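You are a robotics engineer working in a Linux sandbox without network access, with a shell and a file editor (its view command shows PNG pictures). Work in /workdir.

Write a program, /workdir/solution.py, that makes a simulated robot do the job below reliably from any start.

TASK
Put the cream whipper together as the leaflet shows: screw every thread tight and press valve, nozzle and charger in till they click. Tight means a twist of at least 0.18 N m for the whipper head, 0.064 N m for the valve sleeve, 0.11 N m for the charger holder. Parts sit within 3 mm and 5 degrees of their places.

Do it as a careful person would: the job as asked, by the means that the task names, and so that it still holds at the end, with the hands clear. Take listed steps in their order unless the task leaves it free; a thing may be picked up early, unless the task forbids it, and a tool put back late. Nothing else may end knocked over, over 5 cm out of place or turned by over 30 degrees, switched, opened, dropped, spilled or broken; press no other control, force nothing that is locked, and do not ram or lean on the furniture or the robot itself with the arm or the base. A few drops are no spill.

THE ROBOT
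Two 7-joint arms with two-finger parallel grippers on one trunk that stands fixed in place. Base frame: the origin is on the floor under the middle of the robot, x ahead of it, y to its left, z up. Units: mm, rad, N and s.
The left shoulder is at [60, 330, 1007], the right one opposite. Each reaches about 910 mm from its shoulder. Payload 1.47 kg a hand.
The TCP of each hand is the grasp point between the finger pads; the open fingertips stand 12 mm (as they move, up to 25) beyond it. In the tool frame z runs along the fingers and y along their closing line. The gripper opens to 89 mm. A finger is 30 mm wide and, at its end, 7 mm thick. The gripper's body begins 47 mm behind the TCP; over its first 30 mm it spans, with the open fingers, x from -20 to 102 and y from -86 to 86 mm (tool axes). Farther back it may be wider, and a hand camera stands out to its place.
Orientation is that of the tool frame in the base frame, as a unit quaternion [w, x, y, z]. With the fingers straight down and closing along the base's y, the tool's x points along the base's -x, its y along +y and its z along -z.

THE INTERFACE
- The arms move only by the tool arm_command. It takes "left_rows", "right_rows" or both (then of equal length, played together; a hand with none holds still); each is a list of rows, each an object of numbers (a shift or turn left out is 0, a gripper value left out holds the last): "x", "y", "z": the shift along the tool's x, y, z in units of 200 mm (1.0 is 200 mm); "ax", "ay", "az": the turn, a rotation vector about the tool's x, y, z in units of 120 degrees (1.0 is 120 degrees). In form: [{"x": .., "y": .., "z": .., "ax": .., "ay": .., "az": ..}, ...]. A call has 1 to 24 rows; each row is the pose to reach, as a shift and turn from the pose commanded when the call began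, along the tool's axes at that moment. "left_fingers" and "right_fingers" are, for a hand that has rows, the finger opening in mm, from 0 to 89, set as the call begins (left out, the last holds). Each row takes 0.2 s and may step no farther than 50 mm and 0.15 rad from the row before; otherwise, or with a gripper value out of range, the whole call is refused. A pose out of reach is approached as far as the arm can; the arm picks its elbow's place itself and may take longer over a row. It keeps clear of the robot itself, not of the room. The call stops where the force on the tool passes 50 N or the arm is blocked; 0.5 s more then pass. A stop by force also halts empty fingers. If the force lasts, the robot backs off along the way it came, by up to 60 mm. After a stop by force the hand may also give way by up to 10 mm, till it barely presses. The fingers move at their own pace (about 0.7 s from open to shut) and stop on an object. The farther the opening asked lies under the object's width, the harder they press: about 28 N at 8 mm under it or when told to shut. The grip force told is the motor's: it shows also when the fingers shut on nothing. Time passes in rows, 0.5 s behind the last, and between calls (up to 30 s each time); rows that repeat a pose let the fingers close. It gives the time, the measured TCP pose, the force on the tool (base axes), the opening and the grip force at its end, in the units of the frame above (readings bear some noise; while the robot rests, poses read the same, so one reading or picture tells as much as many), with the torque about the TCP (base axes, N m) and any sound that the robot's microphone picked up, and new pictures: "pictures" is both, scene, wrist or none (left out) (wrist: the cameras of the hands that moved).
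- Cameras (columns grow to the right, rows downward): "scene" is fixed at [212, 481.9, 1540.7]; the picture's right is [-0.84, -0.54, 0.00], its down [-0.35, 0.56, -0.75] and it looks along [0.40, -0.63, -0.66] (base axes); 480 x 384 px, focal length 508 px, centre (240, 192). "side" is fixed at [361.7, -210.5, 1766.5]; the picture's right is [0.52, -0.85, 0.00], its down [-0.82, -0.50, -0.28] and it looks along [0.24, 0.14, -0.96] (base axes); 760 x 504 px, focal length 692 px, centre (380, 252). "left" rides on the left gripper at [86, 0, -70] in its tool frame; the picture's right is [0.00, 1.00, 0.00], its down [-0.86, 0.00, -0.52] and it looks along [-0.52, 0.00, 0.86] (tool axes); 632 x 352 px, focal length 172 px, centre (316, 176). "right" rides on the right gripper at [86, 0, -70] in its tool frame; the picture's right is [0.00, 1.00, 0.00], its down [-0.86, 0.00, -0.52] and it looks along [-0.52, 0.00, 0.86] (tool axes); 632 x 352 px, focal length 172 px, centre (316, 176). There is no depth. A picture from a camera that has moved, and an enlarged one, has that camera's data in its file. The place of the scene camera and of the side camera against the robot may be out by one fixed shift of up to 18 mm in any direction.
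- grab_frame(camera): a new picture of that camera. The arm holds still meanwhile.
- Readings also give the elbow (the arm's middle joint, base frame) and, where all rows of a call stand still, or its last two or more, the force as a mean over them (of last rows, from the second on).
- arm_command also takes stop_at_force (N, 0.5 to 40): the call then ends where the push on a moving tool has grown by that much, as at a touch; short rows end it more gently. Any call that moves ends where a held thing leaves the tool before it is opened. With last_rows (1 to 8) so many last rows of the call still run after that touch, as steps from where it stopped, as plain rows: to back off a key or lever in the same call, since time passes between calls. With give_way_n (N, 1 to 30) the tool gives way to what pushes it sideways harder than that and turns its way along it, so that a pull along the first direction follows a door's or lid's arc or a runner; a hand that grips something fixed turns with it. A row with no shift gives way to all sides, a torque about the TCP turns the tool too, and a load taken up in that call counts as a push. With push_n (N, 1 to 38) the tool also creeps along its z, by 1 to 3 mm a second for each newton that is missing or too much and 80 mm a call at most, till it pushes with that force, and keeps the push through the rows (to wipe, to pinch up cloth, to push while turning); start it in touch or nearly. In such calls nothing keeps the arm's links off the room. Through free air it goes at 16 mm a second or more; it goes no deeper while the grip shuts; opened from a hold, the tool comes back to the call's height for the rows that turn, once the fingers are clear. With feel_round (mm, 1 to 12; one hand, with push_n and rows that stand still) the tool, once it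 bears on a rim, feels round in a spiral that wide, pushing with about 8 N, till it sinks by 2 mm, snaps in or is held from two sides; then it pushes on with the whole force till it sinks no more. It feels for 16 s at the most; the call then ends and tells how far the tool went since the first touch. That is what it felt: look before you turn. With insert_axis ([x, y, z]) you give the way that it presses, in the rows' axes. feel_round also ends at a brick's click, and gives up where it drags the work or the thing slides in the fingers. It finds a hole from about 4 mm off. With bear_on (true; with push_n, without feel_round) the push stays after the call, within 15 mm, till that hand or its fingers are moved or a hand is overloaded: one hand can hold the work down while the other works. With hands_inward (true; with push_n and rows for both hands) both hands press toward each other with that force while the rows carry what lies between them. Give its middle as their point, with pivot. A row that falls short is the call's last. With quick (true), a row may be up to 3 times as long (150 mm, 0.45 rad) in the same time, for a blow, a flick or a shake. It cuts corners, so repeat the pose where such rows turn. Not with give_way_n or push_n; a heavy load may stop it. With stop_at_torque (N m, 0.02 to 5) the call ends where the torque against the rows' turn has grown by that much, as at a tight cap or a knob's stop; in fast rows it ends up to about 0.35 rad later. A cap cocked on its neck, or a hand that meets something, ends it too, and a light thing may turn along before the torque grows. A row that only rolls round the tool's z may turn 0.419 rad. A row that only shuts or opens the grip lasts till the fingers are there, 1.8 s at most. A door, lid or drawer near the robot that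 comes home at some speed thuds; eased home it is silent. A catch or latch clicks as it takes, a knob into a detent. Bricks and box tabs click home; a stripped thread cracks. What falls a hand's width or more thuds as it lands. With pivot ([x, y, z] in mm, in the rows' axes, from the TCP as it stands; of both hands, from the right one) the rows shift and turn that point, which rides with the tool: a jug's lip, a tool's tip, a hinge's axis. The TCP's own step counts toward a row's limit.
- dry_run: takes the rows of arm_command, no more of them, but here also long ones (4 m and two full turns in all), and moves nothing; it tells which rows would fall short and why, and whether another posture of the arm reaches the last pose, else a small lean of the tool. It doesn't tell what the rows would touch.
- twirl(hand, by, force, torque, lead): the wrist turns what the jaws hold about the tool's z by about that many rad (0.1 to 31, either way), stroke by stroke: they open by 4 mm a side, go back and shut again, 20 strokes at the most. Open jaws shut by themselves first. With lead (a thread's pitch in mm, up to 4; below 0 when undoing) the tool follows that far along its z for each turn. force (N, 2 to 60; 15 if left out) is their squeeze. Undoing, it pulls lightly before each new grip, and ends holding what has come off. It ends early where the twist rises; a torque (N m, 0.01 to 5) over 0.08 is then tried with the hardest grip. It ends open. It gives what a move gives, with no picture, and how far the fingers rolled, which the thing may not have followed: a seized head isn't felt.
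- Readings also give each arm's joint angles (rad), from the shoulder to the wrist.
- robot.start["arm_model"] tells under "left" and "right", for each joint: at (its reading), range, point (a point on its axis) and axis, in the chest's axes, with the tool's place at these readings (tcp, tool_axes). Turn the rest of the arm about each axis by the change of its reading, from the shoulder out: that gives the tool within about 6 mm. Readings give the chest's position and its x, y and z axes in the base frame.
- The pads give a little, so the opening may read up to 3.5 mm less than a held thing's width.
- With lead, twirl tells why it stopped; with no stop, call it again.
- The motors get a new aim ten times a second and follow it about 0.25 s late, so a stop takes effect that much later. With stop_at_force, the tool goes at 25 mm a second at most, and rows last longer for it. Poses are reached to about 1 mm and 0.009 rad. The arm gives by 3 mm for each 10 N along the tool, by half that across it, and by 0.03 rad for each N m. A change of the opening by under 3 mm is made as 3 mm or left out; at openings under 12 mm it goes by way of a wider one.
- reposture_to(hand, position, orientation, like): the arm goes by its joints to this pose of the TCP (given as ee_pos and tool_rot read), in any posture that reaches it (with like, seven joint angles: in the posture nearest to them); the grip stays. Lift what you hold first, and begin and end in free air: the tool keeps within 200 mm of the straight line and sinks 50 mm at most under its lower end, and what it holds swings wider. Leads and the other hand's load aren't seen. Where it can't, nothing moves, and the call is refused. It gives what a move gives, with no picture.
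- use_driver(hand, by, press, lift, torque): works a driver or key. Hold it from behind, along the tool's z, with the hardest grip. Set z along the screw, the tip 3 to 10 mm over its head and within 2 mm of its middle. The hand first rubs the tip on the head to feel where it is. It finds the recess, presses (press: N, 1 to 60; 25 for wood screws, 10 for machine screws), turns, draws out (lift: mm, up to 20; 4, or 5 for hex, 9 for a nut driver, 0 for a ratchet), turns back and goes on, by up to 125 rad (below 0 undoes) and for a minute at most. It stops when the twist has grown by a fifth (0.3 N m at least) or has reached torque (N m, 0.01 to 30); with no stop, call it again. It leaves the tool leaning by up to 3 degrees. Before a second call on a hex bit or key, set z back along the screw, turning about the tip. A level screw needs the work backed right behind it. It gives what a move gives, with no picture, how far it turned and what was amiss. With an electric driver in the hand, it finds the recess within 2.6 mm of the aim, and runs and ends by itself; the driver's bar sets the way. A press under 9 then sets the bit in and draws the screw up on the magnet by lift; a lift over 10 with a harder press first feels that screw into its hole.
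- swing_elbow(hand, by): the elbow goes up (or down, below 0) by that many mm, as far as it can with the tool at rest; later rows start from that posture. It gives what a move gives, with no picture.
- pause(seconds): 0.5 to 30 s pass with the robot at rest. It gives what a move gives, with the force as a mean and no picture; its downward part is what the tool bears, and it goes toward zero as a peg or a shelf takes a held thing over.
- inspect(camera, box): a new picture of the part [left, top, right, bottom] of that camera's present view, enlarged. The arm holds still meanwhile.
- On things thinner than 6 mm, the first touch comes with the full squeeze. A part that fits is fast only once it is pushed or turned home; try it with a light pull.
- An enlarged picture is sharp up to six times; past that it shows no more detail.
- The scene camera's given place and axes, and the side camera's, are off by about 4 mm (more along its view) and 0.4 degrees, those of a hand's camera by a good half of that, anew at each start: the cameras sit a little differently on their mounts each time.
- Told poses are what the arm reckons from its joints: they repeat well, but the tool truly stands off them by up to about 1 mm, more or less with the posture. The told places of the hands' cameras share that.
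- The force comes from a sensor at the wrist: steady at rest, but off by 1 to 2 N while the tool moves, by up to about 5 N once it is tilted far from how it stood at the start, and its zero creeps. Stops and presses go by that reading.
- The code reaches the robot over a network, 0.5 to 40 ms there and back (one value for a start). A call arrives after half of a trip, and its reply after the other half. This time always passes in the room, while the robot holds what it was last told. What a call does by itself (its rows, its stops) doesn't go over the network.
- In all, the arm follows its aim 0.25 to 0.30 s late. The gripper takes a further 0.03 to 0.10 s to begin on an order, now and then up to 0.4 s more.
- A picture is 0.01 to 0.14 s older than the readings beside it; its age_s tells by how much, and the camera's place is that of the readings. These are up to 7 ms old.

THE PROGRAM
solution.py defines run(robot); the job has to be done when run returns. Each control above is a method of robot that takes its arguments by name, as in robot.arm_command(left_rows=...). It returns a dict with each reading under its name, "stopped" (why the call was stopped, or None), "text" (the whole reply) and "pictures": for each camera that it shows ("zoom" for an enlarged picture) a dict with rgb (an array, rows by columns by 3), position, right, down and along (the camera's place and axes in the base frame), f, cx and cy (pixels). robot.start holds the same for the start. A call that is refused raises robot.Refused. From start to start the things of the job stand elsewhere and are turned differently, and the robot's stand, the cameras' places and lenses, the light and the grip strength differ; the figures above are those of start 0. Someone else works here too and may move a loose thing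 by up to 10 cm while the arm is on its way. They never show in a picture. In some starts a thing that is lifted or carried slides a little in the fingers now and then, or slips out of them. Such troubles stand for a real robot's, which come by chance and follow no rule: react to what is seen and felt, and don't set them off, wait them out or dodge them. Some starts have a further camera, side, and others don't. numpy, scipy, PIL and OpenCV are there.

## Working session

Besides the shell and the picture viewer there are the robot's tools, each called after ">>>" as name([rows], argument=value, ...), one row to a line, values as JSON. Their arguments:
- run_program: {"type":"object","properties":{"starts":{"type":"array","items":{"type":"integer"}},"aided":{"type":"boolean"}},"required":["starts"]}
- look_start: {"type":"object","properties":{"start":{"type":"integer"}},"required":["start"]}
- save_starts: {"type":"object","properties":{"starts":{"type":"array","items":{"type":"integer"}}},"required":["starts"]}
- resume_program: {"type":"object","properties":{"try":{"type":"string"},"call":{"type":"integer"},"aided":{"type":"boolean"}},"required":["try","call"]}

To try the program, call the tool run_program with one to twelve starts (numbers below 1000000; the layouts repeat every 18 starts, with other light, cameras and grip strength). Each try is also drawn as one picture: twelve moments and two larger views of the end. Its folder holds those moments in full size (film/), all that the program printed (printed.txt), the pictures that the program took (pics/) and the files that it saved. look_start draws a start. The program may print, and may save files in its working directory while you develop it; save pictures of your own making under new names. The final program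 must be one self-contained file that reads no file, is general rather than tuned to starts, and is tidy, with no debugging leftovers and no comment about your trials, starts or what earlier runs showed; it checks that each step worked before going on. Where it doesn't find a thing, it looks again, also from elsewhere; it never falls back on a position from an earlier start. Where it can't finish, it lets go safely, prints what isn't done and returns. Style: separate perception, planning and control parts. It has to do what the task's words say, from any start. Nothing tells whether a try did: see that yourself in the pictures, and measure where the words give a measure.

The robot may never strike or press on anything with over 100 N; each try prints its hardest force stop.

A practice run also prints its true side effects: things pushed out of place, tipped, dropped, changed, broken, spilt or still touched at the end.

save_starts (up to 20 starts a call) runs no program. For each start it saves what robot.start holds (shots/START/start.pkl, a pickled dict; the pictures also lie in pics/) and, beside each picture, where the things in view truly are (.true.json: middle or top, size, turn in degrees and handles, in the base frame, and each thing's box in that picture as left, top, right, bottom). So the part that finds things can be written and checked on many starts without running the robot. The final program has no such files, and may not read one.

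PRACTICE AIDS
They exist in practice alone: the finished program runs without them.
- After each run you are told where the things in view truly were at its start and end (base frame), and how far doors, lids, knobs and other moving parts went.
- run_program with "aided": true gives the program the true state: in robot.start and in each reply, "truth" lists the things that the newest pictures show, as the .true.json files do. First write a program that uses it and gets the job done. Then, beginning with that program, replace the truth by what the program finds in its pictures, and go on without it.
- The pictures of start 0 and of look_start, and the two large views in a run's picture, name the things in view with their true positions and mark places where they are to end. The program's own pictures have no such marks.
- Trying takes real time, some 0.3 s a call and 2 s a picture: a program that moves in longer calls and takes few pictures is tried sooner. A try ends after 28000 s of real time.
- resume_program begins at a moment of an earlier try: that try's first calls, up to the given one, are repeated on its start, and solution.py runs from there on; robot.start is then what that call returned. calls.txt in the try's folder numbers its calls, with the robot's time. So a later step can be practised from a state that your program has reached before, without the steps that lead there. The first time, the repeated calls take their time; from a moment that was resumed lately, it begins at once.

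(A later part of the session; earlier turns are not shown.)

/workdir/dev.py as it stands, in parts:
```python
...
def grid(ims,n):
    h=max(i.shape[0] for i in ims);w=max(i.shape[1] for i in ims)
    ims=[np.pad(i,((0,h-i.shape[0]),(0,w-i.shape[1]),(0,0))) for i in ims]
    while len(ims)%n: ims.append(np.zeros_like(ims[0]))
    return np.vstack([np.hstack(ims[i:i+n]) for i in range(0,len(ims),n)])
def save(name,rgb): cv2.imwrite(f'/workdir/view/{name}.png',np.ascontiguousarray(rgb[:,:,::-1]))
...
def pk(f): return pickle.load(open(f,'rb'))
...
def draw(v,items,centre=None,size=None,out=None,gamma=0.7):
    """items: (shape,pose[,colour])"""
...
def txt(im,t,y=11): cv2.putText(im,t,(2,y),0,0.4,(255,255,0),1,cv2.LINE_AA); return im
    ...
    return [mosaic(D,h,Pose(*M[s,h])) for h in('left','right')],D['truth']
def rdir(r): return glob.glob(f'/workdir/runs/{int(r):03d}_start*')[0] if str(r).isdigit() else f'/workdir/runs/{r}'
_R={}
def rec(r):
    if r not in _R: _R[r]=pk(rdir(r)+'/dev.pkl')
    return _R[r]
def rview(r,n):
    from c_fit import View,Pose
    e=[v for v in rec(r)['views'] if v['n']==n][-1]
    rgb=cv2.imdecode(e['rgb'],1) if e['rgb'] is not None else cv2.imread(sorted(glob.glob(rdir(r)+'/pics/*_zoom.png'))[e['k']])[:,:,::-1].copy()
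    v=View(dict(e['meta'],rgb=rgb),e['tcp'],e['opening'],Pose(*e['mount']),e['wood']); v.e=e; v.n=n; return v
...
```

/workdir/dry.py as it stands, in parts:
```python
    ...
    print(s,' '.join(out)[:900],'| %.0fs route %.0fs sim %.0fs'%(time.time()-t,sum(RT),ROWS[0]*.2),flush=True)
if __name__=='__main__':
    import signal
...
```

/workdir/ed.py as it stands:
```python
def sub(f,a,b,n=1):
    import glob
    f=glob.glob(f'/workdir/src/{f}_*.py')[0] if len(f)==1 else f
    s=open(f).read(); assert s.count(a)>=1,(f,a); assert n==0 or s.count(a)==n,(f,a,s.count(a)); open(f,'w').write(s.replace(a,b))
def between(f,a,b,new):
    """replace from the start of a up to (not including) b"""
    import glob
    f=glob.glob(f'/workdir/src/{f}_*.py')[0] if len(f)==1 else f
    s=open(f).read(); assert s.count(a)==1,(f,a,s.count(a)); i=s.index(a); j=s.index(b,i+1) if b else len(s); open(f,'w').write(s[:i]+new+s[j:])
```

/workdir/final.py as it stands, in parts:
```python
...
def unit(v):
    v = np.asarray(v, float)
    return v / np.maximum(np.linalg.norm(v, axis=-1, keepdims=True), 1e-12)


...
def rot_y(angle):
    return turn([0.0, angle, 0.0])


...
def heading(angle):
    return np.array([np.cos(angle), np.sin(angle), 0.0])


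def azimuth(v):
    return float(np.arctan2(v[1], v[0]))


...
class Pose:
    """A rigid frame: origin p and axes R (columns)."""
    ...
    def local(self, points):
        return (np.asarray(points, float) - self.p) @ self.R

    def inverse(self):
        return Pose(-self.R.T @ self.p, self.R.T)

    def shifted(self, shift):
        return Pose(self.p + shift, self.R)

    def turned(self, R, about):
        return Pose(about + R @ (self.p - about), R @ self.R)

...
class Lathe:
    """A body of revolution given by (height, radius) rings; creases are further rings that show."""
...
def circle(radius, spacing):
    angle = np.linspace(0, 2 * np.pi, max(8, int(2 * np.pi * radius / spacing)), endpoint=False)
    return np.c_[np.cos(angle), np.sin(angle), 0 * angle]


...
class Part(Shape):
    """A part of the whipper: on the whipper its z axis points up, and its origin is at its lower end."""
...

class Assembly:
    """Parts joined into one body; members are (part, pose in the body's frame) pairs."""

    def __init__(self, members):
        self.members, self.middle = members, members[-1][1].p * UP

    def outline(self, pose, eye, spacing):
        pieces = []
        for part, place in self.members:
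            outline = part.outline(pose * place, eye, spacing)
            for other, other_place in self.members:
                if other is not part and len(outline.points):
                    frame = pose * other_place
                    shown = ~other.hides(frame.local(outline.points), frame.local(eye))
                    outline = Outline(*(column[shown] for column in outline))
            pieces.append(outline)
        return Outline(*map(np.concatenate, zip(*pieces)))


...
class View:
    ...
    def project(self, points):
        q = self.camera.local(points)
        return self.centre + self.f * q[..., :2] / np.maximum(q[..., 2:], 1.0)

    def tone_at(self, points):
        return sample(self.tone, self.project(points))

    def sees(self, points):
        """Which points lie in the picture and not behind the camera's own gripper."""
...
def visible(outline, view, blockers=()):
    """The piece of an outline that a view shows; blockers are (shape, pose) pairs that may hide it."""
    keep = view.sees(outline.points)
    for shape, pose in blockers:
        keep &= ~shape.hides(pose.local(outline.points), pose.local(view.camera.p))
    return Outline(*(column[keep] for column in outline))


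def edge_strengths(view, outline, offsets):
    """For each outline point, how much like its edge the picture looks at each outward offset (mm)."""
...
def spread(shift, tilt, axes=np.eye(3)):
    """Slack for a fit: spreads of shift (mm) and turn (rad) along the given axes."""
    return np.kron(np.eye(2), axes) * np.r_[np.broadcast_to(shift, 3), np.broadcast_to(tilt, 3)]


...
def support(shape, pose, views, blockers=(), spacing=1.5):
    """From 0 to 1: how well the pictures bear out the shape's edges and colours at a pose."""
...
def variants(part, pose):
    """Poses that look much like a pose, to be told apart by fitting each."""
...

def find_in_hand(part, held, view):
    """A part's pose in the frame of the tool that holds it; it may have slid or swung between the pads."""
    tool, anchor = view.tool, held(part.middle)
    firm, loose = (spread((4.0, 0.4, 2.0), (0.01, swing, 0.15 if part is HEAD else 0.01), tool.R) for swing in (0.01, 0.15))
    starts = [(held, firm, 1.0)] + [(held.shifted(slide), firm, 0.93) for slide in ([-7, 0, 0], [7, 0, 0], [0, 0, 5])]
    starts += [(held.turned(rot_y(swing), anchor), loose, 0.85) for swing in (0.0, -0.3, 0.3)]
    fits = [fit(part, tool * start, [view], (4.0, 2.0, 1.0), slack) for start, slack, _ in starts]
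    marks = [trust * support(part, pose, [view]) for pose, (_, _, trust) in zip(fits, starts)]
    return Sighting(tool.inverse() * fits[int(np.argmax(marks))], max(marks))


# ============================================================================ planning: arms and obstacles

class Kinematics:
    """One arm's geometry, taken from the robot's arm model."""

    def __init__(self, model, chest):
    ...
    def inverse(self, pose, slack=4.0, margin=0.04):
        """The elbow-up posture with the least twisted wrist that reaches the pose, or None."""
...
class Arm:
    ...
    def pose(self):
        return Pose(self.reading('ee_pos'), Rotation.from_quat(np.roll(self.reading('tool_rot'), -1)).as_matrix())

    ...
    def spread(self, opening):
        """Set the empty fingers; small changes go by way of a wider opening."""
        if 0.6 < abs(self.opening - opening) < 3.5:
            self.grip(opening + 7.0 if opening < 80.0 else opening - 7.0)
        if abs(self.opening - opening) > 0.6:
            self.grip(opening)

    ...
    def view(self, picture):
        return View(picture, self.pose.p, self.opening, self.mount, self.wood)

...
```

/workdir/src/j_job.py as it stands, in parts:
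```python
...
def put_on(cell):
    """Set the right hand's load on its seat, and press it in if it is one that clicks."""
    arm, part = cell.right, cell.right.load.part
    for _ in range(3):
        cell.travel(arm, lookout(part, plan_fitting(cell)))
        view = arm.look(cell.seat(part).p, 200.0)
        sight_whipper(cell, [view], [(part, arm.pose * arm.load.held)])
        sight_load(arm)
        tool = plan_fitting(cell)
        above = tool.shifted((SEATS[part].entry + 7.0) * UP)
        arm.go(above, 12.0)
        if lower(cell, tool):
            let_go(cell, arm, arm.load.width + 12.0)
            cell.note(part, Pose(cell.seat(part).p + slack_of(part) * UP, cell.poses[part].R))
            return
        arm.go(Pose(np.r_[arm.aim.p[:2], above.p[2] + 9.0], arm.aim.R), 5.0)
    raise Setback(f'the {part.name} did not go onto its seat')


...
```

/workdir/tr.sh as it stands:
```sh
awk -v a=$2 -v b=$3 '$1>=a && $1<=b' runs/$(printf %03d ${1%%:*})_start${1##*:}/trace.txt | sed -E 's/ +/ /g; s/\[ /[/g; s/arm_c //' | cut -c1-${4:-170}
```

View /workdir/view/a.png

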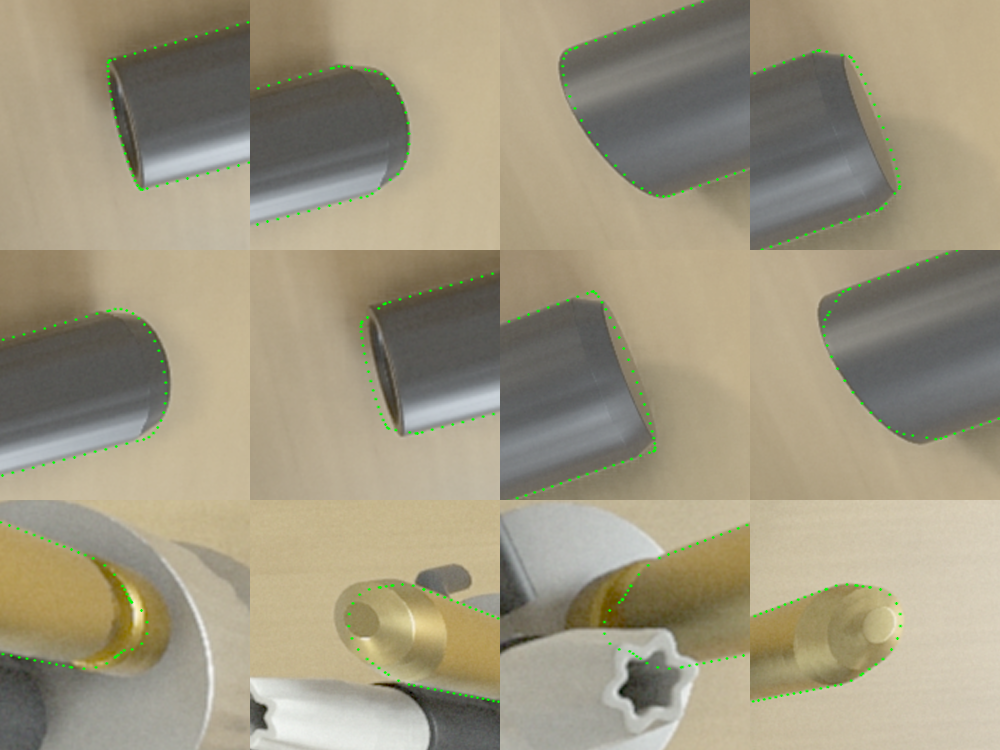

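```bash
cd /workdir; cat > fin.py <<'E'
"""last seen truth of each run: python fin.py RUN"""
import sys,glob
from dev import *
for d in sorted(glob.glob(f'/workdir/runs/{int(sys.argv[1]):03d}_start*'),key=lambda d:int(d.split('start')[-1])):
    R=pk(d+'/dev.pkl'); T=R['views'][-1]['truth']
    print(d.split('_')[-1],' '.join('%s z%d t%d'%(k[:3],T[k]['centre'][2],T[k]['tilt']) for k in('bottle','seal','head','valve','sleeve','nozzle','charger','holder') if k in T))
E
python fin.py 35; for s in 0 2 3 4 5; do python lg.py 35 $s 300 | grep -E "lower|inhand" | grep -vE "head|seal" | sed -E 's/at \[[^]]*\]//; s/az-?[0-9]+//' | tr '\n' '|' | sed 's/|\([0-9]*\)  inhand/\n\1 /g' | cut -c1-150 | head -5; done; grep -h "push<lower" runs/035_start*/trace.txt | sed -E 's/.*(l[0-9]+) dq.*F(\[[^]]*\]).*w[0-9./]+ /\1 \2 /' | cut -c1-170
```

```text
start0 bot z847 t0 sea z913 t0 hea z920 t0 val z941 t0 sle z946 t0 noz z974 t0 cha z964 t1 hol z966 t0
start1 bot z847 t0 sea z790 t180 hea z800 t0 val z797 t90 sle z801 t90 noz z798 t90 cha z789 t90 hol z793 t90
start2 bot z848 t0 sea z913 t0 hea z920 t0 val z941 t0 sle z946 t0 noz z974 t0 cha z964 t0 hol z966 t0
start3 bot z847 t0 sea z913 t0 hea z920 t0 val z941 t0 sle z946 t0 noz z974 t2 cha z964 t1 hol z966 t0
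start4 bot z848 t0 sea z913 t0 hea z920 t0 val z941 t0 sle z946 t0 noz z974 t0 cha z964 t1 hol z966 t0
start5 bot z847 t0 sea z913 t0 hea z920 t0 val z941 t0 sle z946 t0 noz z974 t0 cha z964 t0 hol z966 t0
306  inhand s0.57 valve  tilt0  ERR[-0.1 1.3 -1. ] t2 moved [-1.1 -0. 0. ] 0.0deg 306|309  heard snap in ['push', 'lower', 'put_on']|309  lower True o
344  s0.53 sleeve  tilt0  ERR[-0.6 2.8 -1.8] t1 moved [-2. 0.1 1.7] 0.1deg 344|346  lower True off [0.3 0.4 3.1]
423  s0.56 nozzle  tilt0  ERR[0.3 0.1 0.5] t0 moved [-0.2 0.1 0.2] 0.0deg 423|426  heard snap in ['push', 'lower', 'put_on']|426  lower True off [ 1. 
450  s0.76 charger  tilt0  ERR[-0.3 4. -2. ] t0 moved [-3. 0.1 2.1] 0.1deg 450|453  heard snap in ['push', 'lower', 'put_on']|453  lower True off [ 3.
789  s0.45 holder  tilt0  ERR[-1. 1.4 -1.1] t0 moved [-1. 0. 0.6] 0.2deg 789|792  lower True off [0.3 0.9 5.8]|
419  inhand s0.59 valve  tilt0  ERR[ 0.3 1.5 -2.6] t0 moved [-2.2 0. 1.1] 0.1deg 419|422  heard snap in ['push', 'lower', 'put_on']|422  lower True of
445  s0.55 sleeve  tilt0  ERR[ 0.5 0.7 -2.2] t0 moved [-1.2 -0. 1.3] 0.1deg 445|447  lower True off [-0.3 1. 2.7]
528  s0.61 nozzle  tilt0  ERR[-0.7 -0.3 -0.5] t0 moved [0.1 0. 0.2] 0.0deg 528|531  heard snap in ['push', 'lower', 'put_on']|531  lower True off [ 0.
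556  s0.81 charger  tilt0  ERR[ 0.1 1.8 -0.6] t0 moved [-1.5 -0. 1.4] 0.1deg 556|559  heard snap in ['push', 'lower', 'put_on']|559  lower True off [ 
582  s0.37 holder  tilt0  ERR[-1. -0.8 -0.2] t175 moved [-2.7 0.1 -0.6] 0.0deg 582|586  lower False off [-0.6 2.1 68.7]
344  inhand s0.57 valve  tilt0  ERR[-0.5 1.9 -1.2] t1 moved [-1.8 -0.1 1.4] 0.1deg 344|347  heard snap in ['push', 'lower', 'put_on']|347  lower True 
371  s0.51 sleeve  tilt0  ERR[-0. 2.6 -1.1] t1 moved [-1.7 0. 1.6] 0.1deg 371|373  lower True off [0.4 0.6 3. ]
456  s0.32 nozzle  tilt0  ERR[ 0.7 0.5 -0.7] t1 moved [-0.7 0.2 0.2] 0.0deg 456|459  heard snap in ['push', 'lower', 'put_on']|459  lower True off [ 0
484  s0.78 charger  tilt0  ERR[-0.5 2. -1. ] t0 moved [-1.5 -0. 2. ] 0.1deg 484|487  heard snap in ['push', 'lower', 'put_on']|487  lower True off [ 2
532  s0.47 holder  tilt0  ERR[-0.4 0.3 -0.6] t0 moved [-1.4 -0.1 0.2] 0.2deg 532|537  lower True off [2.5 2.9 5. ]|
303  inhand s0.59 sleeve  tilt0  ERR[-0. 2.2 -1.7] t1 moved [-2.9 0. 1.8] 0.2deg 303|305  lower True off [-0.2 1. 3.9]
382  s0.59 nozzle  tilt0  ERR[ 0.6 0.6 -1.3] t0 moved [-0.3 0.1 0.3] 0.1deg 382|385  heard snap in ['push', 'lower', 'put_on']|385  lower True off [ 0
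411  s0.86 charger  tilt0  ERR[-0.2 1.3 -1.1] t0 moved [-0.6 -0.2 1.6] 0.1deg 411|414  heard snap in ['push', 'lower', 'put_on']|414  lower True off [
533  s0.51 holder  tilt0  ERR[ 0.4 0.1 -0.8] t0 moved [-1.4 -0.1 0.3] 0.2deg 533|536  lower True off [-0.3 0. 4.9]|
310  inhand s0.64 valve  tilt0  ERR[ 0.5 1.2 -2.8] t0 moved [-2.6 -0.1 1.3] 0.1deg 310|313  heard snap in ['push', 'lower', 'put_on']|313  lower True 
345  s0.51 sleeve  tilt0  ERR[ 0.3 0.2 -1.6] t0 moved [-1.3 0. 1. ] 0.1deg 345|347  lower True off [0. 0.9 3.1]
428  s0.51 nozzle  tilt0  ERR[-0. 0.1 -0.7] t1 moved [-0.8 -0.4 0.7] 0.0deg 428|431  heard snap in ['push', 'lower', 'put_on']|431  lower True off [-0
455  s0.83 charger  tilt0  ERR[ 0.1 0.8 -1.2] t0 moved [-1.6 -0.1 1.9] 0.1deg 455|458  heard snap in ['push', 'lower', 'put_on']|458  lower True off [
481  s0.51 holder  tilt0  ERR[-0.4 -0. -1.2] t0 moved [-0.5 0. 0. ] 0.2deg 481|485  lower True off [ 0. -0.1 5.1]|
l92 [-0.7 -0.8  1.2]  it sank and bears again, or is held from two sides snap [[0.1, -0.6, -7.0]]
l91 [ 0.4 -0.7  0.9]  it sank and bears again, or is held from two sides snap [[0.7, 0.1, -6.7]]
l92 [-0.8 -0.6  0.8]  it sank and bears again, or is held from two sides snap [[2.8, 3.6, -9.7]]
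l93 [-0.5 -0.4  1.2]  it sank and bears again, or is held from two sides snap [[0.4, -0.5, -6.5]]
l93 [-0.2 -1.3  2. ]  it sank and bears again, or is held from two sides snap [[-0.1, -0.7, -6.9]]
l92 [-0.4 -0.6  1.7]  it sank and bears again, or is held from two sides snap [[3.1, 0.3, -9.6]]
l90 [ 0.1 -0.9  4.3]   [[-0.3, 2.1, 0.0]]
l90 [ 0.8 -0.3  4.7]   [[-1.4, -1.9, -0.2]]
l90 [-0.5 -1.   7.2]   [[0.4, 2.6, 0.2]]
l90 [-0.1  0.2  6.9]   [[0.1, -2.1, -0.3]]
l90 [-0.1 -1.1  8. ]   [[0.2, 2.5, 0.2]]
l89 [ 0.1 -0.9  8.1]   [[0.1, 2.5, 0.1]]
l92 [-0.3  0.7  1. ]  it sank and bears again, or is held from two sides snap [[-0.1, -0.5, -6.8]]
l91 [-0.6  0.4  0.7]  it sank and bears again, or is held from two sides snap [[-0.1, -0.1, -6.1]]
l92 [0.3 0.8 1. ]  it sank and bears again, or is held from two sides snap [[2.8, -0.1, -9.6]]
l90 [-1.4  2.   5.3]   [[1.4, 1.8, -5.1]]
l92 [0.4 0.6 0.7]  it sank and bears again, or is held from two sides snap [[0.0, -0.4, -6.6]]
l102 [-0.3  0.   1.7]  it sank and bears again, or is held from two sides snap [[0.3, -0.5, -6.8]]
l91 [-0.5  0.7  0.3]  it sank and bears again, or is held from two sides snap [[-0.2, -0.5, -6.5]]
l93 [-2.1  0.8  1.4]  it sank and bears again, or is held from two sides snap [[-0.1, 0.3, -7.9]]
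l91 [-0.9  0.9  1.4]  it sank and bears again, or is held from two sides snap [[-0.2, -0.1, -6.5]]
l91 [-1.2  0.6  1. ]  it sank and bears again, or is held from two sides snap [[-0.3, -0.1, -6.6]]
```

```bash
cd /workdir; tz(){ ./tr.sh $1 $2 $3 400| awk '{for(i=1;i<=NF;i++){if($i~/^b-?[0-9]+$/)b=$i; if($i~/^Tz/)t=substr($i,3); if($i~/^w[0-9]/)w=$i; if($i~/^p\[/)z=$(i+2)}; if($4=="pause")printf " %d",t*1000; else printf "\n%s %s %s z%s %s T%d %s:",$1,substr($4,1,6),b,z,w,t*1000,($0~/torque/?"TQ":"")}'; }; tz 35:0 800 880; tz 35:0 255 284
```

```text
800 repos b-2 z1050.6] w38.3/0.1 T10 :
802 travel b147 z1070. w38.3/0.0 T-10 : -10 -10 0
806 go<scr b147 z1055.3] w38.3/0.1 T0 :
807 touch< b147 z1025.2] w38.3/0.1 T-10 :
808 grip<s b147 z1025.3] w26.8/25.9 T0 :
809 stroke b243 z1023.8] w26.8/26.2 T-10 :
810 grip<s b243 z1023.9] w38.0/0.0 T-10 :
811 go<scr b243 z1023.9] w38.0/0.1 T0 :
812 screw< b147 z1023.5] w38.0/0.0 T-10 :
813 go<scr b147 z1023.2] w38.0/0.1 T0 :
814 grip<s b147 z1023.3] w26.8/24.7 T0 :
815 stroke b243 z1021.8] w26.8/25.1 T-10 :
816 grip<s b243 z1021.7] w37.6/0.1 T-10 :
817 go<scr b243 z1021.8] w37.6/0.1 T-10 :
818 screw< b147 z1021.7] w37.6/0.1 T-10 :
819 go<scr b147 z1021.5] w37.6/0.1 T-10 :
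820 grip<s b147 z1021.6] w26.8/24.7 T0 :
821 stroke b243 z1020.2] w26.8/24.1 T0 :
822 grip<s b243 z1020.2] w37.6/0.0 T0 :
823 go<scr b243 z1020.2] w37.6/0.1 T-10 :
824 screw< b147 z1020.7] w37.6/0.0 T-10 :
825 go<scr b147 z1020.7] w37.6/0.0 T0 :
826 grip<s b147 z1020.7] w26.5/25.6 T0 :
827 stroke b243 z1019.4] w26.5/26.1 T20 :
828 grip<s b243 z1019.4] w37.6/0.0 T0 :
829 go<scr b243 z1019.4] w37.6/0.0 T0 :
830 screw< b147 z1019.6] w37.6/0.0 T-20 :
831 go<scr b147 z1020.7] w37.6/0.2 T-10 :
832 grip<s b147 z1021. w26.8/24.4 T10 :
833 stroke b133 z1021.2] w26.5/23.3 T-20 TQ:
834 stroke b130 z1022.5] w25.6/26.0 T140 : 140 130 120
838 stroke b127 z1022.5] w25.2/26.2 T180 : 160 150 140
842 stroke b123 z1022.5] w25.2/26.0 T190 : 170 160 150
846 stroke b120 z1022.6] w25.2/25.3 T230 : 190 170 160
850 stroke b117 z1023.2] w24.8/24.5 T180 : 170 160 140
854 stroke b113 z1023.9] w24.5/23.3 T140 : 140 120 120
858 stroke b110 z1024.4] w23.9/21.8 T110 : 110 100 100
862 stroke b106 z1024.6] w23.2/16.7 T130 : 140 130 130
866 stroke b103 z1024.9] w23.2/16.3 T140 : 140 130 140
870 stroke b99 z1025.2] w23.2/15.6 T110 : 110 80 60
874 stroke b96 z1025.7] w22.9/16.2 T90 : 90 90 80
878 grip<s b96 z1025.5] w37.6/0.1 T0 :
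879 go<scr b96 z1065.8] w37.6/0.1 T0 :
880 travel b-3 z1043.9] w37.6/0.1 T0 :
255 screw< b71 z943.4] w88.7/0.1 T0 :
256 go<scr b71 z944.2] w88.7/0.1 T0 :
257 touch< b71 z932.1] w88.7/0.0 T0 :
258 grip<s b71 z932.4] w56.9/27.5 T30 :
259 stroke b261 z930.9] w56.9/28.2 T-50 TQ:
260 stroke b258 z930.9] w56.9/27.7 T110 : 40 70 10
264 stroke b255 z931. w56.9/28.1 T240 : 210 90 130
268 stroke b251 z930.9] w56.3/27.5 T130 : 120 110 120
272 stroke b248 z931. w56.0/27.2 T160 : 50 20 120
276 stroke b245 z931. w56.0/27.0 T340 : 290 180 290
280 stroke b242 z931.3] w56.0/27.3 T480 : 460 370 230
284 grip<s b241 z931. w88.4/0.0 T0 :
```

```bash
cd /workdir; python lg.py 35 1 236 282 | cut -c1-150; ./tr.sh 35:1 246 276 140; for s in 0 2 3 4 5; do python lg.py 35 $s 150 250 | grep -E "(inhand|see).* seal at \[[^]]* 9|holds w[23]|lower" | cut -c1-130 | head -5; done
```

```text
== 035_start1
241  whipper s0.64 bottle at [ 628.8 -307.6 847.5] tilt0 az0 ERR[-0.2 -2.6 0.5] t0
243  steady w61.4 f27.8 [ 628.9 -305.5 780. ]
248  see seal at [598.5 -99.5 795. ] tilt0 az-91 ERR[ 0.5 0.5 -0. ] t0 s0.97 [246, 248]
248 PICK right seal cost0.0 open55 lean0
251  confirm seal at [598.6 -99.7 795. ] tilt0 az-91 ERR[ 0.6 0.3 -0. ] t0
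254  STOP stopped in row 1 (right hand): the held thing left the tool ['grip', 'pick', 'fit_next']
255  STOP stopped in row 2 (right hand): the held thing left the tool ['go', 'pick', 'fit_next']
256  holds w25.5 f3.5
259  whipper s0.70 bottle at [ 629.1 -305.7 847.5] tilt0 az0 ERR[ 0.1 0.3 -0.5] t0
260  inhand s0.60 seal at [ 579. -349.1 931.5] tilt0 az-81 ERR[-3. -3.1 -4.5] t0 moved [-3.6 -0. 4. ] 0.1deg 260
262  lower True off [ 0.2 -0.2 1.5]
268  see seal at [ 631. -301.6 917.2] tilt22 az-82 ERR[ 0. 0.4 -0.8] t21 s0.96 [266, 268]
268  whipper s0.59 bottle at [ 628.3 -305.3 847.5] tilt0 az0 ERR[-0.7 0.7 -0.5] t0
268 PICK right seal cost1.2 open55 lean7
272  confirm seal at [ 631.3 -302. 917.6] tilt23 az-82 ERR[ 0.3 -0. -0.4] t21
275  heard thud in ['grip', 'pick', 'fit_next']
275  STOP stopped in row 1 (right hand): the held thing left the tool ['grip', 'pick', 'fit_next']
276 >> Setback: the fingers did not close on the seal.
281  see seal NONE [279, 281]
247 371.3 r travel<examine<fit_next p[527.9 32.9 872.8] b-28 l17 dq0.01 F[-0.2 -0.2 -0.5] Tz0.030 w38.5/0.0 
249 373.1 r grip<spread<pick p[528.6 32.4 873.5] b-28 l17 dq0.01 F[-0.1 -0.3 -0.5] Tz0.030 w55.1/0.1 
250 375.7 r travel<pick<fit_next p[598.6 -98.6 862.8] b31 l0 dq0.21 F[0.2 0.4 -0.5] Tz0.000 w55.1/0.0 
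252 376.7 r go<pick<fit_next p[599.9 -100.5 854.8] b30 l0 dq0.20 F[0.3 -0.1 -0.4] Tz0.010 w55.5/0.1 
253 380.6 r touch<pick<fit_next p[598.5 -99.7 818.1] b30 l0 dq0.19 F[0.3 -0.3 -0.4] Tz0.010 w55.5/0.1 
254 382.0 r grip<pick<fit_next p[598.6 -99.9 817.4] b30 l0 dq0.19 F[0.3 -0.1 -0.4] Tz0.000 w28.9/3.0 the held thing left the tool 
255 382.8 r go<pick<fit_next p[598.4 -99.7 827.8] b31 l0 dq0.20 F[0.2 -0.3 -0.3] Tz0.010 w25.5/3.6 the held thing left the tool 
256 383.9 r go<pick<fit_next p[598.5 -99.4 841.6] b30 l0 dq0.20 F[0.6 -0.1 -0.5] Tz0.010 w25.5/3.5 
257 392.9 r travel<put_on<fit_next p[618.5 -386.5 916.3] b40 l0 dq0.15 F[0.5 -0.3 -0.3] Tz0.010 w25.5/4.2 
258 394.1 r travel<put_on<fit_next p[581.7 -346.8 957.9] b40 l0 dq0.18 F[0.3 -0.1 -0.7] Tz0.020 w25.5/3.7 
261 396.1 r go<put_on<fit_next p[631.7 -303.2 953.9] b40 l0 dq0.21 F[0.5 0.3 -0.7] Tz0.020 w25.5/3.3 
262 398.8 r touch<lower<put_on p[631.9 -303.7 940.9] b40 l0 dq0.20 F[0.2 -0.1 -0.6] Tz0.000 w25.5/3.6 the force on the tool changed by as mu
263 400.0 r grip<let_go<put_on p[632. -303.7 941. ] b40 l0 dq0.20 F[0.2 0. -0.6] Tz0.000 w54.4/0.0 
264 401.3 r go<let_go<put_on p[631.6 -303.7 986.6] b40 l0 dq0.21 F[0.5 0.3 -0.8] Tz0.010 w54.4/0.0 
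265 402.5 r travel<examine<fit_next p[548.6 -274.1 1013.2] b54 l0 dq0.25 F[0.2 -0.2 -0.9] Tz0.020 w54.4/0.0 
267 405.7 r travel<examine<fit_next p[546.6 -411.2 990.6] b2 l17 dq0.10 F[0. 0.2 -0.5] Tz0.000 w54.4/0.1 
269 407.4 r grip<spread<pick p[546.7 -411.2 990.9] b2 l17 dq0.10 F[0.1 0.2 -0.5] Tz0.000 w62.5/0.1 
270 408.4 r grip<spread<pick p[546.7 -411.2 990.8] b2 l17 dq0.10 F[-0.1 0.4 -0.6] Tz-0.010 w55.1/0.1 
271 411.6 r travel<pick<fit_next p[626. -308.8 985. ] b56 l7 dq0.20 F[0.2 0.3 -0.6] Tz0.010 w55.1/0.0 
273 412.4 r go<pick<fit_next p[626.3 -309.1 977.5] b56 l7 dq0.20 F[0.4 0.2 -0.5] Tz0.020 w55.1/0.0 
274 415.6 r touch<pick<fit_next p[629.6 -305.4 940.6] b56 l7 dq0.20 F[0.5 -0.1 -0.3] Tz0.030 w55.1/0.1 
275 417.3 r grip<pick<fit_next p[629.5 -305.8 941.1] b56 l7 dq0.20 F[0.5 0.2 -0.1] Tz0.020 w26.3/0.0 the held thing left the tool thud 
276 418.5 r grip<pick<fit_next p[629.4 -305.8 941.1] b56 l7 dq0.20 F[0.5 0.1 -0.4] Tz0.020 w55.1/0.1 
180  holds w27.2 f2.7
184  inhand s0.62 seal at [ 533. -372.7 935.1] tilt0 az14 ERR[-1. 0.3 0.1] t3 moved [-0.5 -0.1 0.8] 0.0deg 184
186  lower True off [0.4 0.2 4.8]
192  see seal at [ 578.8 -336. 912.3] tilt2 az14 ERR[-1.2 1. -0.7] t0 s0.96 [190, 192]
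209  lower True off [-0.3 -0.1 9.1]
207  holds w26.6 f3.5
223  holds w27.4 f3.0
227  inhand s0.54 seal at [ 480.9 -419.1 934.4] tilt0 az-27 ERR[-1.1 -1.1 -1.6] t0 moved [-1.4 0. 1.6] 0.1deg 227
229  lower True off [-0.1 -0.4 2.8]
235  see seal at [ 530.3 -376.9 916.2] tilt12 az-29 ERR[-0.7 0.1 -0.8] t11 s0.96 [233, 235]
216  holds w26.0 f3.2
220  inhand s0.62 seal at [ 579.6 -343.2 934.2] tilt0 az21 ERR[-2.4 -1.2 -1.8] t0 moved [-1.2 -0. 1. ] 0.1deg 220
222  lower True off [-0.1 -0.1 3. ]
228  see seal at [ 629.4 -303.7 917. ] tilt12 az18 ERR[-0.6 1.3 -0. ] t11 s0.96 [226, 228]
238  see seal at [ 628.4 -304.4 912.9] tilt3 az20 ERR[-0.6 0.6 -0.1] t0 s0.95 [236, 238]
161  holds w26.9 f2.9
164  inhand s0.59 seal at [ 500. -404.4 934.9] tilt0 az15 ERR[-1. -0.4 -1.1] t0 moved [-1.4 0. 1.2] 0.1deg 164
166  lower True off [ 0. -0.7 2.4]
172  see seal at [ 549. -364.6 913.1] tilt3 az15 ERR[-0. 0.4 0.1] t0 s0.95 [170, 172]
191  lower True off [-0.4 0.3 9. ]
178  holds w26.9 f3.3
182  inhand s0.67 seal at [ 482.7 -419.8 934.7] tilt0 az14 ERR[-1.3 -1.8 -2.3] t0 moved [-1.2 0. 0.9] 0.1deg 182
184  lower True off [ 0.4 -0.1 4.1]
190  see seal at [ 531.4 -379. 917. ] tilt12 az10 ERR[-0.6 0. 0. ] t11 s0.96 [188, 190]
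200  see seal at [ 530.6 -379.7 913.4] tilt1 az13 ERR[-0.4 -0.7 0.4] t0 s0.96 [198, 200]
```

```bash
cd /workdir; cat > ih.py <<'E'
"""in-hand evaluation over recorded runs: python ih.py part runs..."""
import sys,glob,os
from dev import *
from j_job import *
N={p.name:p for p in PARTS}
def cases(runs,names):
    for r in runs:
        for d in sorted(glob.glob(f'/workdir/runs/{int(r):03d}_start*')):
            d=os.path.basename(d)
            if not os.path.exists(f'/workdir/runs/{d}/dev.pkl'): continue
            for e in rec(d)['views']:
                if e['who']=='sight_load' and e['load'][0] in names: yield d,rview(d,e['n'])
if __name__=='__main__':
    ims=[]
    for d,v in cases(sys.argv[2:],sys.argv[1].split(',')):
        part=N[v.e['load'][0]]; held=Pose(*v.e['load'][1:]); T=v.e['truth'][part.name]; m=part.middle+([0,9,6] if part is HEAD else 0)
        t=v.tool.local(np.array(T['centre'],float)); s=find_in_hand(part,held,v)
        print(d[1:].replace('_start',':'),v.n,part.name,'pred',(held(m)-t).round(1),'seen',(s.pose(m)-t).round(1),'s%.2f'%s.support,'t',T['tilt'])
        c=v.tool(held(part.middle)); ims.append(draw(v,[(part,v.tool*s.pose)],c,max(60,1.6*part.length)*v.f/v.camera.local(c)[2],250,.6))
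    save('a',grid(ims[:12],4))
E
python ih.py seal 34 35
```

```text
34:2 220 seal pred [-0.3 -0.2  0.4] seen [-2.4 -0.2  2. ] s0.54 t 0
34:4 173 seal pred [-0.8 -0.   0.3] seen [-1.9 -0.   1.6] s0.56 t 0
35:0 184 seal pred [-0.1 -0.8 -0.8] seen [-0.5 -0.9 -0. ] s0.62 t 3
35:1 260 seal pred [-0.6  0.5  0.5] seen [-4.2  0.4  4.5] s0.60 t 0
35:2 227 seal pred [-0.2  0.2  0. ] seen [-1.6  0.2  1.6] s0.54 t 0
35:3 220 seal pred [-1.3 -0.6  0.8] seen [-2.6 -0.6  1.8] s0.62 t 0
35:4 164 seal pred [ 0.3 -0.3 -0.1] seen [-1.1 -0.3  1.1] s0.59 t 0
35:5 182 seal pred [-0.9  0.5  1.4] seen [-2.1  0.5  2.3] s0.67 t 0
```

View /workdir/view/a.png

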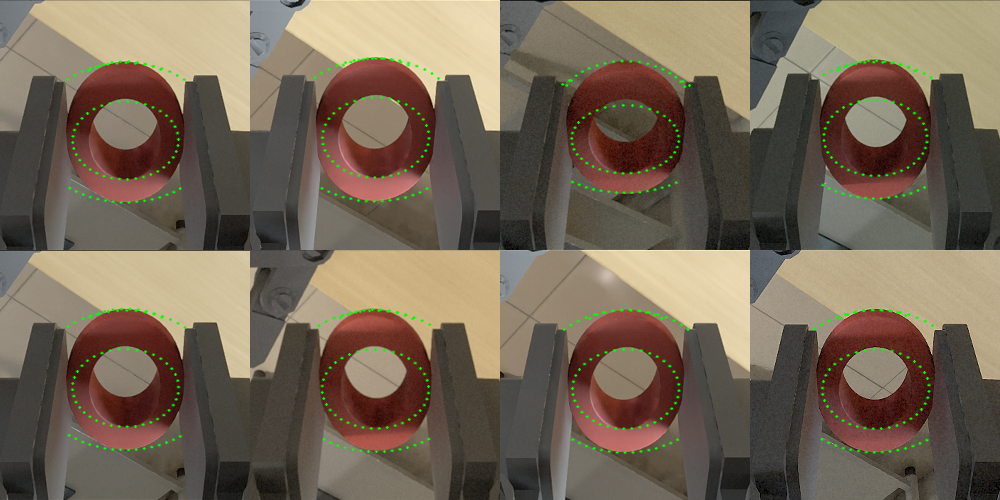

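```bash
cd /workdir; cat > /tmp/e.py <<'E'
import sys; sys.path.insert(0,'/workdir')
from ed import *
sub('b','''class Assembly:
''','''class Squashed:
    """A soft part, pressed to some width along a direction."""

    def __init__(self, part, direction, width):
        self.part, self.middle = part, part.middle
        self.squash = np.eye(3) - (1.0 - width / (2 * part.radius)) * np.outer(direction, direction)

    def outline(self, pose, eye, spacing):
        outline = self.part.outline(pose, eye, spacing)
        return outline._replace(points=pose.p + (outline.points - pose.p) @ self.squash,
                                tangents=unit(outline.tangents @ self.squash),
                                outward=unit(outline.outward @ np.linalg.inv(self.squash)))


class Assembly:
''')
between('d','def find_in_hand',None,'''def find_in_hand(part, held, view):
    """A part's pose in the frame of the tool that holds it; it may have slid or swung between the pads."""
    tool, anchor = view.tool, held(part.middle)
    shape = Squashed(part, tool.R[:, 1], view.opening + 1.0) if part is SEAL else part
    firm, loose = (spread((4.0, 0.4, 2.0), (0.01, swing, 0.15 if part is HEAD else 0.01), tool.R) for swing in (0.01, 0.15))
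    starts = [(held, firm, 1.0)] + [(held.shifted(slide), firm, 0.93) for slide in ([-7, 0, 0], [7, 0, 0], [0, 0, 5])]
    starts += [(held.turned(rot_y(swing), anchor), loose, 0.85) for swing in (0.0, -0.3, 0.3)]
    fits = [fit(shape, tool * start, [view], (4.0, 2.0, 1.0), slack) for start, slack, _ in starts]
    marks = [trust * support(shape, pose, [view]) for pose, (_, _, trust) in zip(fits, starts)]
    best = fits[int(np.argmax(marks))]
    # One picture says little of depth: a shift along the line of sight counts only as far as one across it bears it out.
    sight, shift = unit(tool(anchor) - view.camera.p), best(part.middle) - tool(anchor)
    limit = 0.3 + np.linalg.norm(np.cross(sight, shift))
    best = best.shifted((np.clip(shift @ sight, -limit, limit) - shift @ sight) * sight)
    return Sighting(tool.inverse() * best, max(marks))
''')
E
python /tmp/e.py; python ih.py seal,head,valve,sleeve,nozzle,charger,holder 34 35 | sed -E 's/ +/ /g' | sort -k3,3 -s | awk '{printf "%s%s",$0,(NR%2?"  | ":"\n")}'
```

```text
35:0 450 charger pred [ 1. -0.2 1.8] seen [ 0. -0.2 2. ] s0.76 t 0  | 35:2 556 charger pred [ 0.9 -0.4 0.4] seen [ 0.5 -0.5 0.6] s0.81 t 0
35:3 484 charger pred [ 0.5 -0.4 -0. ] seen [ 0.3 -0.4 0.7] s0.78 t 0  | 35:4 411 charger pred [-0.5 0.2 -0.3] seen [-0.7 0. 0.9] s0.86 t 0
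35:5 455 charger pred [ 0.4 -0. -1.1] seen [ 0.2 -0.2 -0.7] s0.83 t 0  | 34:2 267 head pred [ 0.5 -0.1 0.3] seen [-0.2 -0.5 0.2] s0.66 t 1
35:0 207 head pred [-1.1 -0.9 -0.2] seen [-1.3 -0.7 0.3] s0.69 t 3  | 35:2 261 head pred [ 0.2 -0.1 -0.1] seen [ 0.6 -0.2 -0.2] s0.75 t 0
35:3 253 head pred [-0.8 -0.5 0.6] seen [-1.1 -0.2 0.7] s0.76 t 0  | 35:4 189 head pred [ 2.1 -0.7 -1.3] seen [ 1.7 -0.9 -1. ] s0.67 t 1
35:5 215 head pred [-0.9 0.1 1.5] seen [-0.3 -0.1 1.3] s0.67 t 0  | 35:0 789 holder pred [-0.2 -1. 0.7] seen [-0.7 -0.9 0.9] s0.45 t 0
35:2 582 holder pred [ 2.5 -0.7 -0.5] seen [-0.2 -0.6 -1.1] s0.37 t 175  | 35:2 590 holder pred [ 0.4 0.1 -0.8] seen [ 0.4 0.1 -0.8] s0.37 t 175
35:2 598 holder pred [ 0.2 -0. -1.6] seen [ 0.3 -0. -1.8] s0.37 t 175  | 35:2 634 holder pred [ 1.2 -0.7 -0.1] seen [ 0.9 -0.7 0.7] s0.50 t 180
35:2 642 holder pred [2.8 0. 2.8] seen [-0.5 -0.1 2.9] s0.38 t 179  | 35:2 650 holder pred [-1.2 -0.1 3. ] seen [-1.3 -0.2 3.1] s0.40 t 180
35:2 678 holder pred [-1.1 -0.4 -0.6] seen [-1.1 -0.5 0.2] s0.55 t 0  | 35:3 532 holder pred [ 0.8 -0.3 0.1] seen [-0.6 -0.4 0.3] s0.47 t 0
35:4 533 holder pred [ 0.6 0.5 -0.2] seen [-0.7 0.4 0. ] s0.51 t 0  | 35:5 481 holder pred [-0.6 -0.4 -0.1] seen [-1.2 -0.3 -0.1] s0.51 t 0
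35:0 423 nozzle pred [ 0.7 0.2 -0.1] seen [0.5 0.3 0.1] s0.56 t 0  | 35:2 528 nozzle pred [-0.6 -0.6 -0.7] seen [-0.5 -0.6 -0.5] s0.61 t 0
35:3 456 nozzle pred [0. 0.5 0.3] seen [-0.6 0.8 0.5] s0.32 t 1  | 35:4 382 nozzle pred [-1.1 0.6 -0.1] seen [-1.3 0.7 0.2] s0.59 t 0
35:5 428 nozzle pred [ 0. 0.3 -0.6] seen [-0.5 -0. -0.2] s0.51 t 1  | 34:2 220 seal pred [-0.3 -0.2 0.4] seen [-1.1 -0.2 0.7] s0.96 t 0
34:4 173 seal pred [-0.8 -0. 0.3] seen [-1. -0.1 0.6] s0.96 t 0  | 35:0 184 seal pred [-0.1 -0.8 -0.8] seen [-0.3 -0.7 -0.1] s0.94 t 3
35:1 260 seal pred [-0.6 0.5 0.5] seen [-0.8 0.6 1. ] s0.94 t 0  | 35:2 227 seal pred [-0.2 0.2 0. ] seen [-0.4 0.2 0.5] s0.96 t 0
35:3 220 seal pred [-1.3 -0.6 0.8] seen [-1.6 -0.7 1.1] s0.94 t 0  | 35:4 164 seal pred [ 0.3 -0.3 -0.1] seen [-0.2 -0.3 0.1] s0.96 t 0
35:5 182 seal pred [-0.9 0.5 1.4] seen [-1.4 0.5 1.6] s0.96 t 0  | 34:2 380 sleeve pred [ 0.2 -0.4 0.6] seen [-1.6 -0.4 0.7] s0.57 t 0
35:0 344 sleeve pred [ 0.2 -0.3 1.2] seen [-0.1 -0.3 1.4] s0.53 t 1  | 35:2 445 sleeve pred [-1. 0.3 -0.5] seen [-1.2 0.3 -0. ] s0.55 t 0
35:3 371 sleeve pred [0.6 0. 0.9] seen [0.3 0.1 1.2] s0.51 t 1  | 35:4 303 sleeve pred [1.2 0.4 0.3] seen [0. 0.4 0.5] s0.59 t 1
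35:5 345 sleeve pred [-0.4 0.2 -0.7] seen [-0.8 0.2 -0.5] s0.51 t 0  | 34:2 353 valve pred [-0. 0.2 0.6] seen [-1.7 0.2 0.6] s0.56 t 4
35:0 306 valve pred [0.1 0. 1.3] seen [-1. 0. 1.3] s0.57 t 2  | 35:2 419 valve pred [-0.4 -0.3 0.4] seen [-1.5 -0.2 0.5] s0.59 t 0
35:3 344 valve pred [ 0.6 -0.4 0.5] seen [ 0.1 -0.4 0.7] s0.57 t 1  | 35:4 269 valve pred [-0.6 0.5 0.5] seen [-2.1 0.5 0.6] s0.57 t 1
35:5 310 valve pred [-0.2 0.3 -0. ] seen [-1.6 0.1 0.2] s0.64 t 0  | 
```

```bash
cd /workdir; python lg.py 35 2 770 776 | cut -c1-150;  python lg.py 35 2 348 362 | cut -c1-150; ./tr.sh 35:2 349 361 130; ./tr.sh 35:5 319 328 130; grep -c . runs/035_start*/trace.txt; grep -h REFUSED runs/035_start*/trace.txt | sort | uniq -c
```

```text
== 035_start2
774  see holder at [ 523. -392.5 965.1] tilt1 az52 ERR[-0. -0.5 -0.9] t0 s0.67 [771, 774]
774  whipper s0.58 head at [ 534.5 -381.6 920. ] tilt0 az-113 ERR[-1.5 -0.6 0. ] t0 dyaw-4
774 SCREW holder
== 035_start2
348  see head at [ 535.5 -379.7 919.1] tilt3 az-109 ERR[-1.5 1.3 -0.9] t0 dyaw-0 s0.76 [346, 348]
348  whipper s0.43 bottle at [ 527.3 -377.4 847.5] tilt0 az0 ERR[-0.7 0.6 -0.5] t0
348 >> The head is fitted.
353  see valve at [465.9 182.1 786.7] tilt90 az-9 ERR[-0.1 0.1 -0.3] t90 s0.99 [350, 353]
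357 >> Setback: reposture_to was refused: it found no way there; nothing moved.
361  see valve at [464.8 182.2 786.7] tilt90 az-9 ERR[-1.2 0.2 -0.3] t90 s0.97 [359, 361]
349 507.4 r travel<examine<fit_next p[487.6 50.4 863.6] b52 l17 dq0.23 F[0.2 -0.2 0.1] Tz0.000 w88.8/0.1 
351 509.8 r travel<examine<fit_next p[388.1 142.9 886. ] b103 l0 dq0.40 F[0. -0.1 -0.2] Tz0.000 w88.8/0.0 
352 511.0 r repos reposture<straighten<travel p[388.8 142.3 886.3] b103 l0 dq0.03 F[-0.1 -0.2 -0.4] Tz0.000 w88.8/0.1 
354 512.5 l grip<unsteady<fit_next p[521.2 -370.5 873.9] b135 l68 dq0.33 F[0.1 1. -0.1] Tz-0.140 w84.4/0.0 
355 514.2 l go<unsteady<fit_next p[491.6 -341.9 890.3] b135 l68 dq0.30 F[-0.1 1.1 -0.1] Tz-0.130 w84.4/0.0 
356 515.0 l go<unsteady<fit_next p[491.9 -341.9 890.7] b135 l68 dq0.30 F[-0.1 1. 0. ] Tz-0.110 w84.4/0.0 
357 515.7 l go<unsteady<fit_next p[491.9 -341.9 890.5] b135 l68 dq0.30 F[-0.1 1.2 0.1] Tz-0.140 w84.4/0.1 
358 516.7 r travel<examine<fit_next p[422.7 112.2 907.1] b103 l0 dq0.02 F[-0.3 0. -0.2] Tz0.000 w88.8/0.0 
360 519.1 r travel<examine<fit_next p[492.4 50.3 865. ] b52 l17 dq0.10 F[-0.1 0.2 -0.1] Tz-0.010 w88.8/0.1 
319 474.1 r travel<examine<fit_next p[452.7 -256.6 1019.2] b-4 l17 dq0.45 F[-0.2 0. 0.5] Tz0.000 w25.2/0.1 
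320 476.1 r repos reposture<straighten<travel p[453.3 -256.1 1019.3] b-4 l17 dq0.01 F[-0.3 0.1 0.7] Tz-0.010 w25.2/0.0 
322 478.9 r travel<examine<fit_next p[496.3 -184.5 911.9] b26 l0 dq0.00 F[-0.5 -0.1 0.8] Tz0.000 w25.2/0.1 
324 483.1 r travel<examine<fit_next p[449.4 10.1 871. ] b-23 l16 dq1.08 F[-0.2 0.1 0.5] Tz0.000 w25.2/0.0 
325 485.6 r recover<run<run p[449.7 10.2 1120.7] b-23 l16 dq1.31 F[0.3 -0.3 0.5] Tz0.010 w25.2/0.1 
326 488.2 r repos reposture<recover<run p[329.8 -400.4 1120. ] b0 l12 dq0.02 F[-0.1 -0.2 0.6] Tz0.000 w25.2/0.0 
327 491.0 r travel<examine<fit_next p[496.6 -183.5 911.9] b26 l0 dq0.39 F[0. -0.1 0.9] Tz0.000 w25.2/0.0 
328 492.2 r repos reposture<straighten<travel p[496.4 -184.2 911.4] b26 l0 dq0.39 F[0.1 -0.1 0.7] Tz0.000 w25.2/0.0 
runs/035_start0/trace.txt:703
runs/035_start1/trace.txt:243
runs/035_start2/trace.txt:649
runs/035_start3/trace.txt:483
runs/035_start4/trace.txt:485
runs/035_start5/trace.txt:454
      3 REFUSED reposture_to reposture_to was refused: it found no way there; nothing moved
```

```bash
cd /workdir; cat > hd.py <<'E'
"""holder end evidence over recorded runs"""
import sys,glob,os
from dev import *
from j_job import *
ims=[]
for r in sys.argv[1:]:
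  for d in sorted(glob.glob(f'/workdir/runs/{int(r):03d}_start*')):
    d=os.path.basename(d); V=rec(d)['views']
    for f in rec(d)['fits']:
        if f[1]!='holder' or not f[3] or f[3][0][2]>850: continue
        q=Pose(*f[3]); ns=list(f[2])+[e['n'] for e in V if e['who']=='confirm' and 0<e['n']-f[2][-1]<7]
        vs=[rview(d,n) for n in ns]
        for v in vs:
            for end,sign in((0,-1),(75,1)):
                c=q(end*UP); cos=sign*q.z@unit(v.camera.p-c)
                if cos>0.2 and v.sees(c):
                    disc=np.vstack([circle(r,2.)*r for r in(3.,6.)])+end*UP
                    up=q.local(v.camera.p); up=azimuth(up)
                    side=np.array([13.3*heading(up+a)+(end-sign*h)*UP for a in np.linspace(-.9,.9,7) for h in(8,12,16,20)])
                    a=v.tone_at(q(disc))[:,2]; b=v.tone_at(q(side))[:,2]
                    ims.append((cos,txt(txt(draw(v,[],c,42*v.f/v.camera.local(c)[2],100,.45),'%.2f %s'%(cos,'+-'[sign<0])),'%.2f %.2f'%(np.median(a)-np.median(b),np.percentile(a,25)-np.percentile(b,15)),96)))
ims.sort(key=lambda e:e[0]); print(len(ims)); save('a',grid([i for _,i in ims][:72],12))
E
python hd.py 34 35
```

```text
44
```

View /workdir/view/a.png

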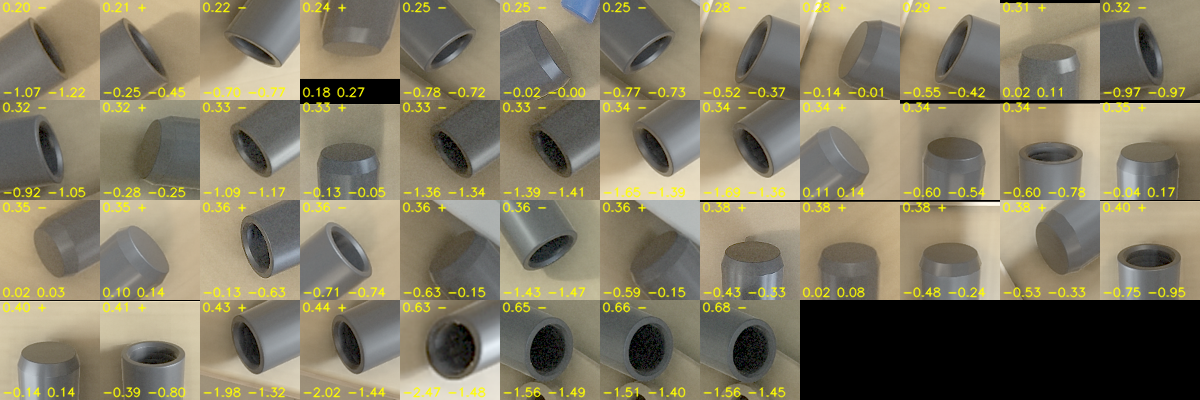

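```bash
cd /workdir; cat > hd2.py <<'E'
import sys,glob,os
from dev import *
from j_job import *
B=Part('holder',Lathe('black',[(0,13.4),(70,13.4),(75,11)],creases=[(0,10.5),(70,13.4),(75,11)]))
ims=[]
def ends(part,q,vs,slack=.5):
    m=[]
    for v in vs:
        o=visible(part.outline(q,v.camera.p,.7),v); h=q.local(o.points)[:,2]; k=(h<6)|(h>69)
        o=Outline(*(c[k] for c in o))
        if len(o.points)>3: m.append(np.tanh(edge_strengths(v,o,np.linspace(-slack,slack,5)).max(axis=1)/.5))
    return np.concatenate(m).mean()
for r in sys.argv[1:]:
  for d in sorted(glob.glob(f'/workdir/runs/{int(r):03d}_start*')):
    d=os.path.basename(d); V=rec(d)['views']
    for f in rec(d)['fits']:
        if f[1]!='holder' or not f[3] or f[3][0][2]>850: continue
        q=Pose(*f[3]); vs=[rview(d,n) for n in f[2]]; out=[]
        for part in (HOLDER,B):
            qs=[fit(part,s,vs,(4.,2.,1.5),spread((4,4,.3),.02)) for s in variants(HOLDER,q)]
            s=[support(part,x,vs) for x in qs]; e=[ends(part,x,vs) for x in qs]; out+=[s[0]-s[1],e[0]-e[1]]
        v=vs[0]; c=q(HOLDER.middle); im=draw(v,[],c,95*v.f/v.camera.local(c)[2],140,.5)
        u=(v.project(q(70*UP))-v.project(c))*140/(95*v.f/v.camera.local(c)[2])+70; cv2.circle(im,tuple(map(int,u)),3,(0,255,0),-1)
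        ims.append(txt(txt(im,'%d %d'%tuple(100*np.array(out[:2]))),'%d %d'%tuple(100*np.array(out[2:])),135))
save('a',grid(ims[:54],9))
E
python hd2.py 34 35
```

```text
(no output)
```

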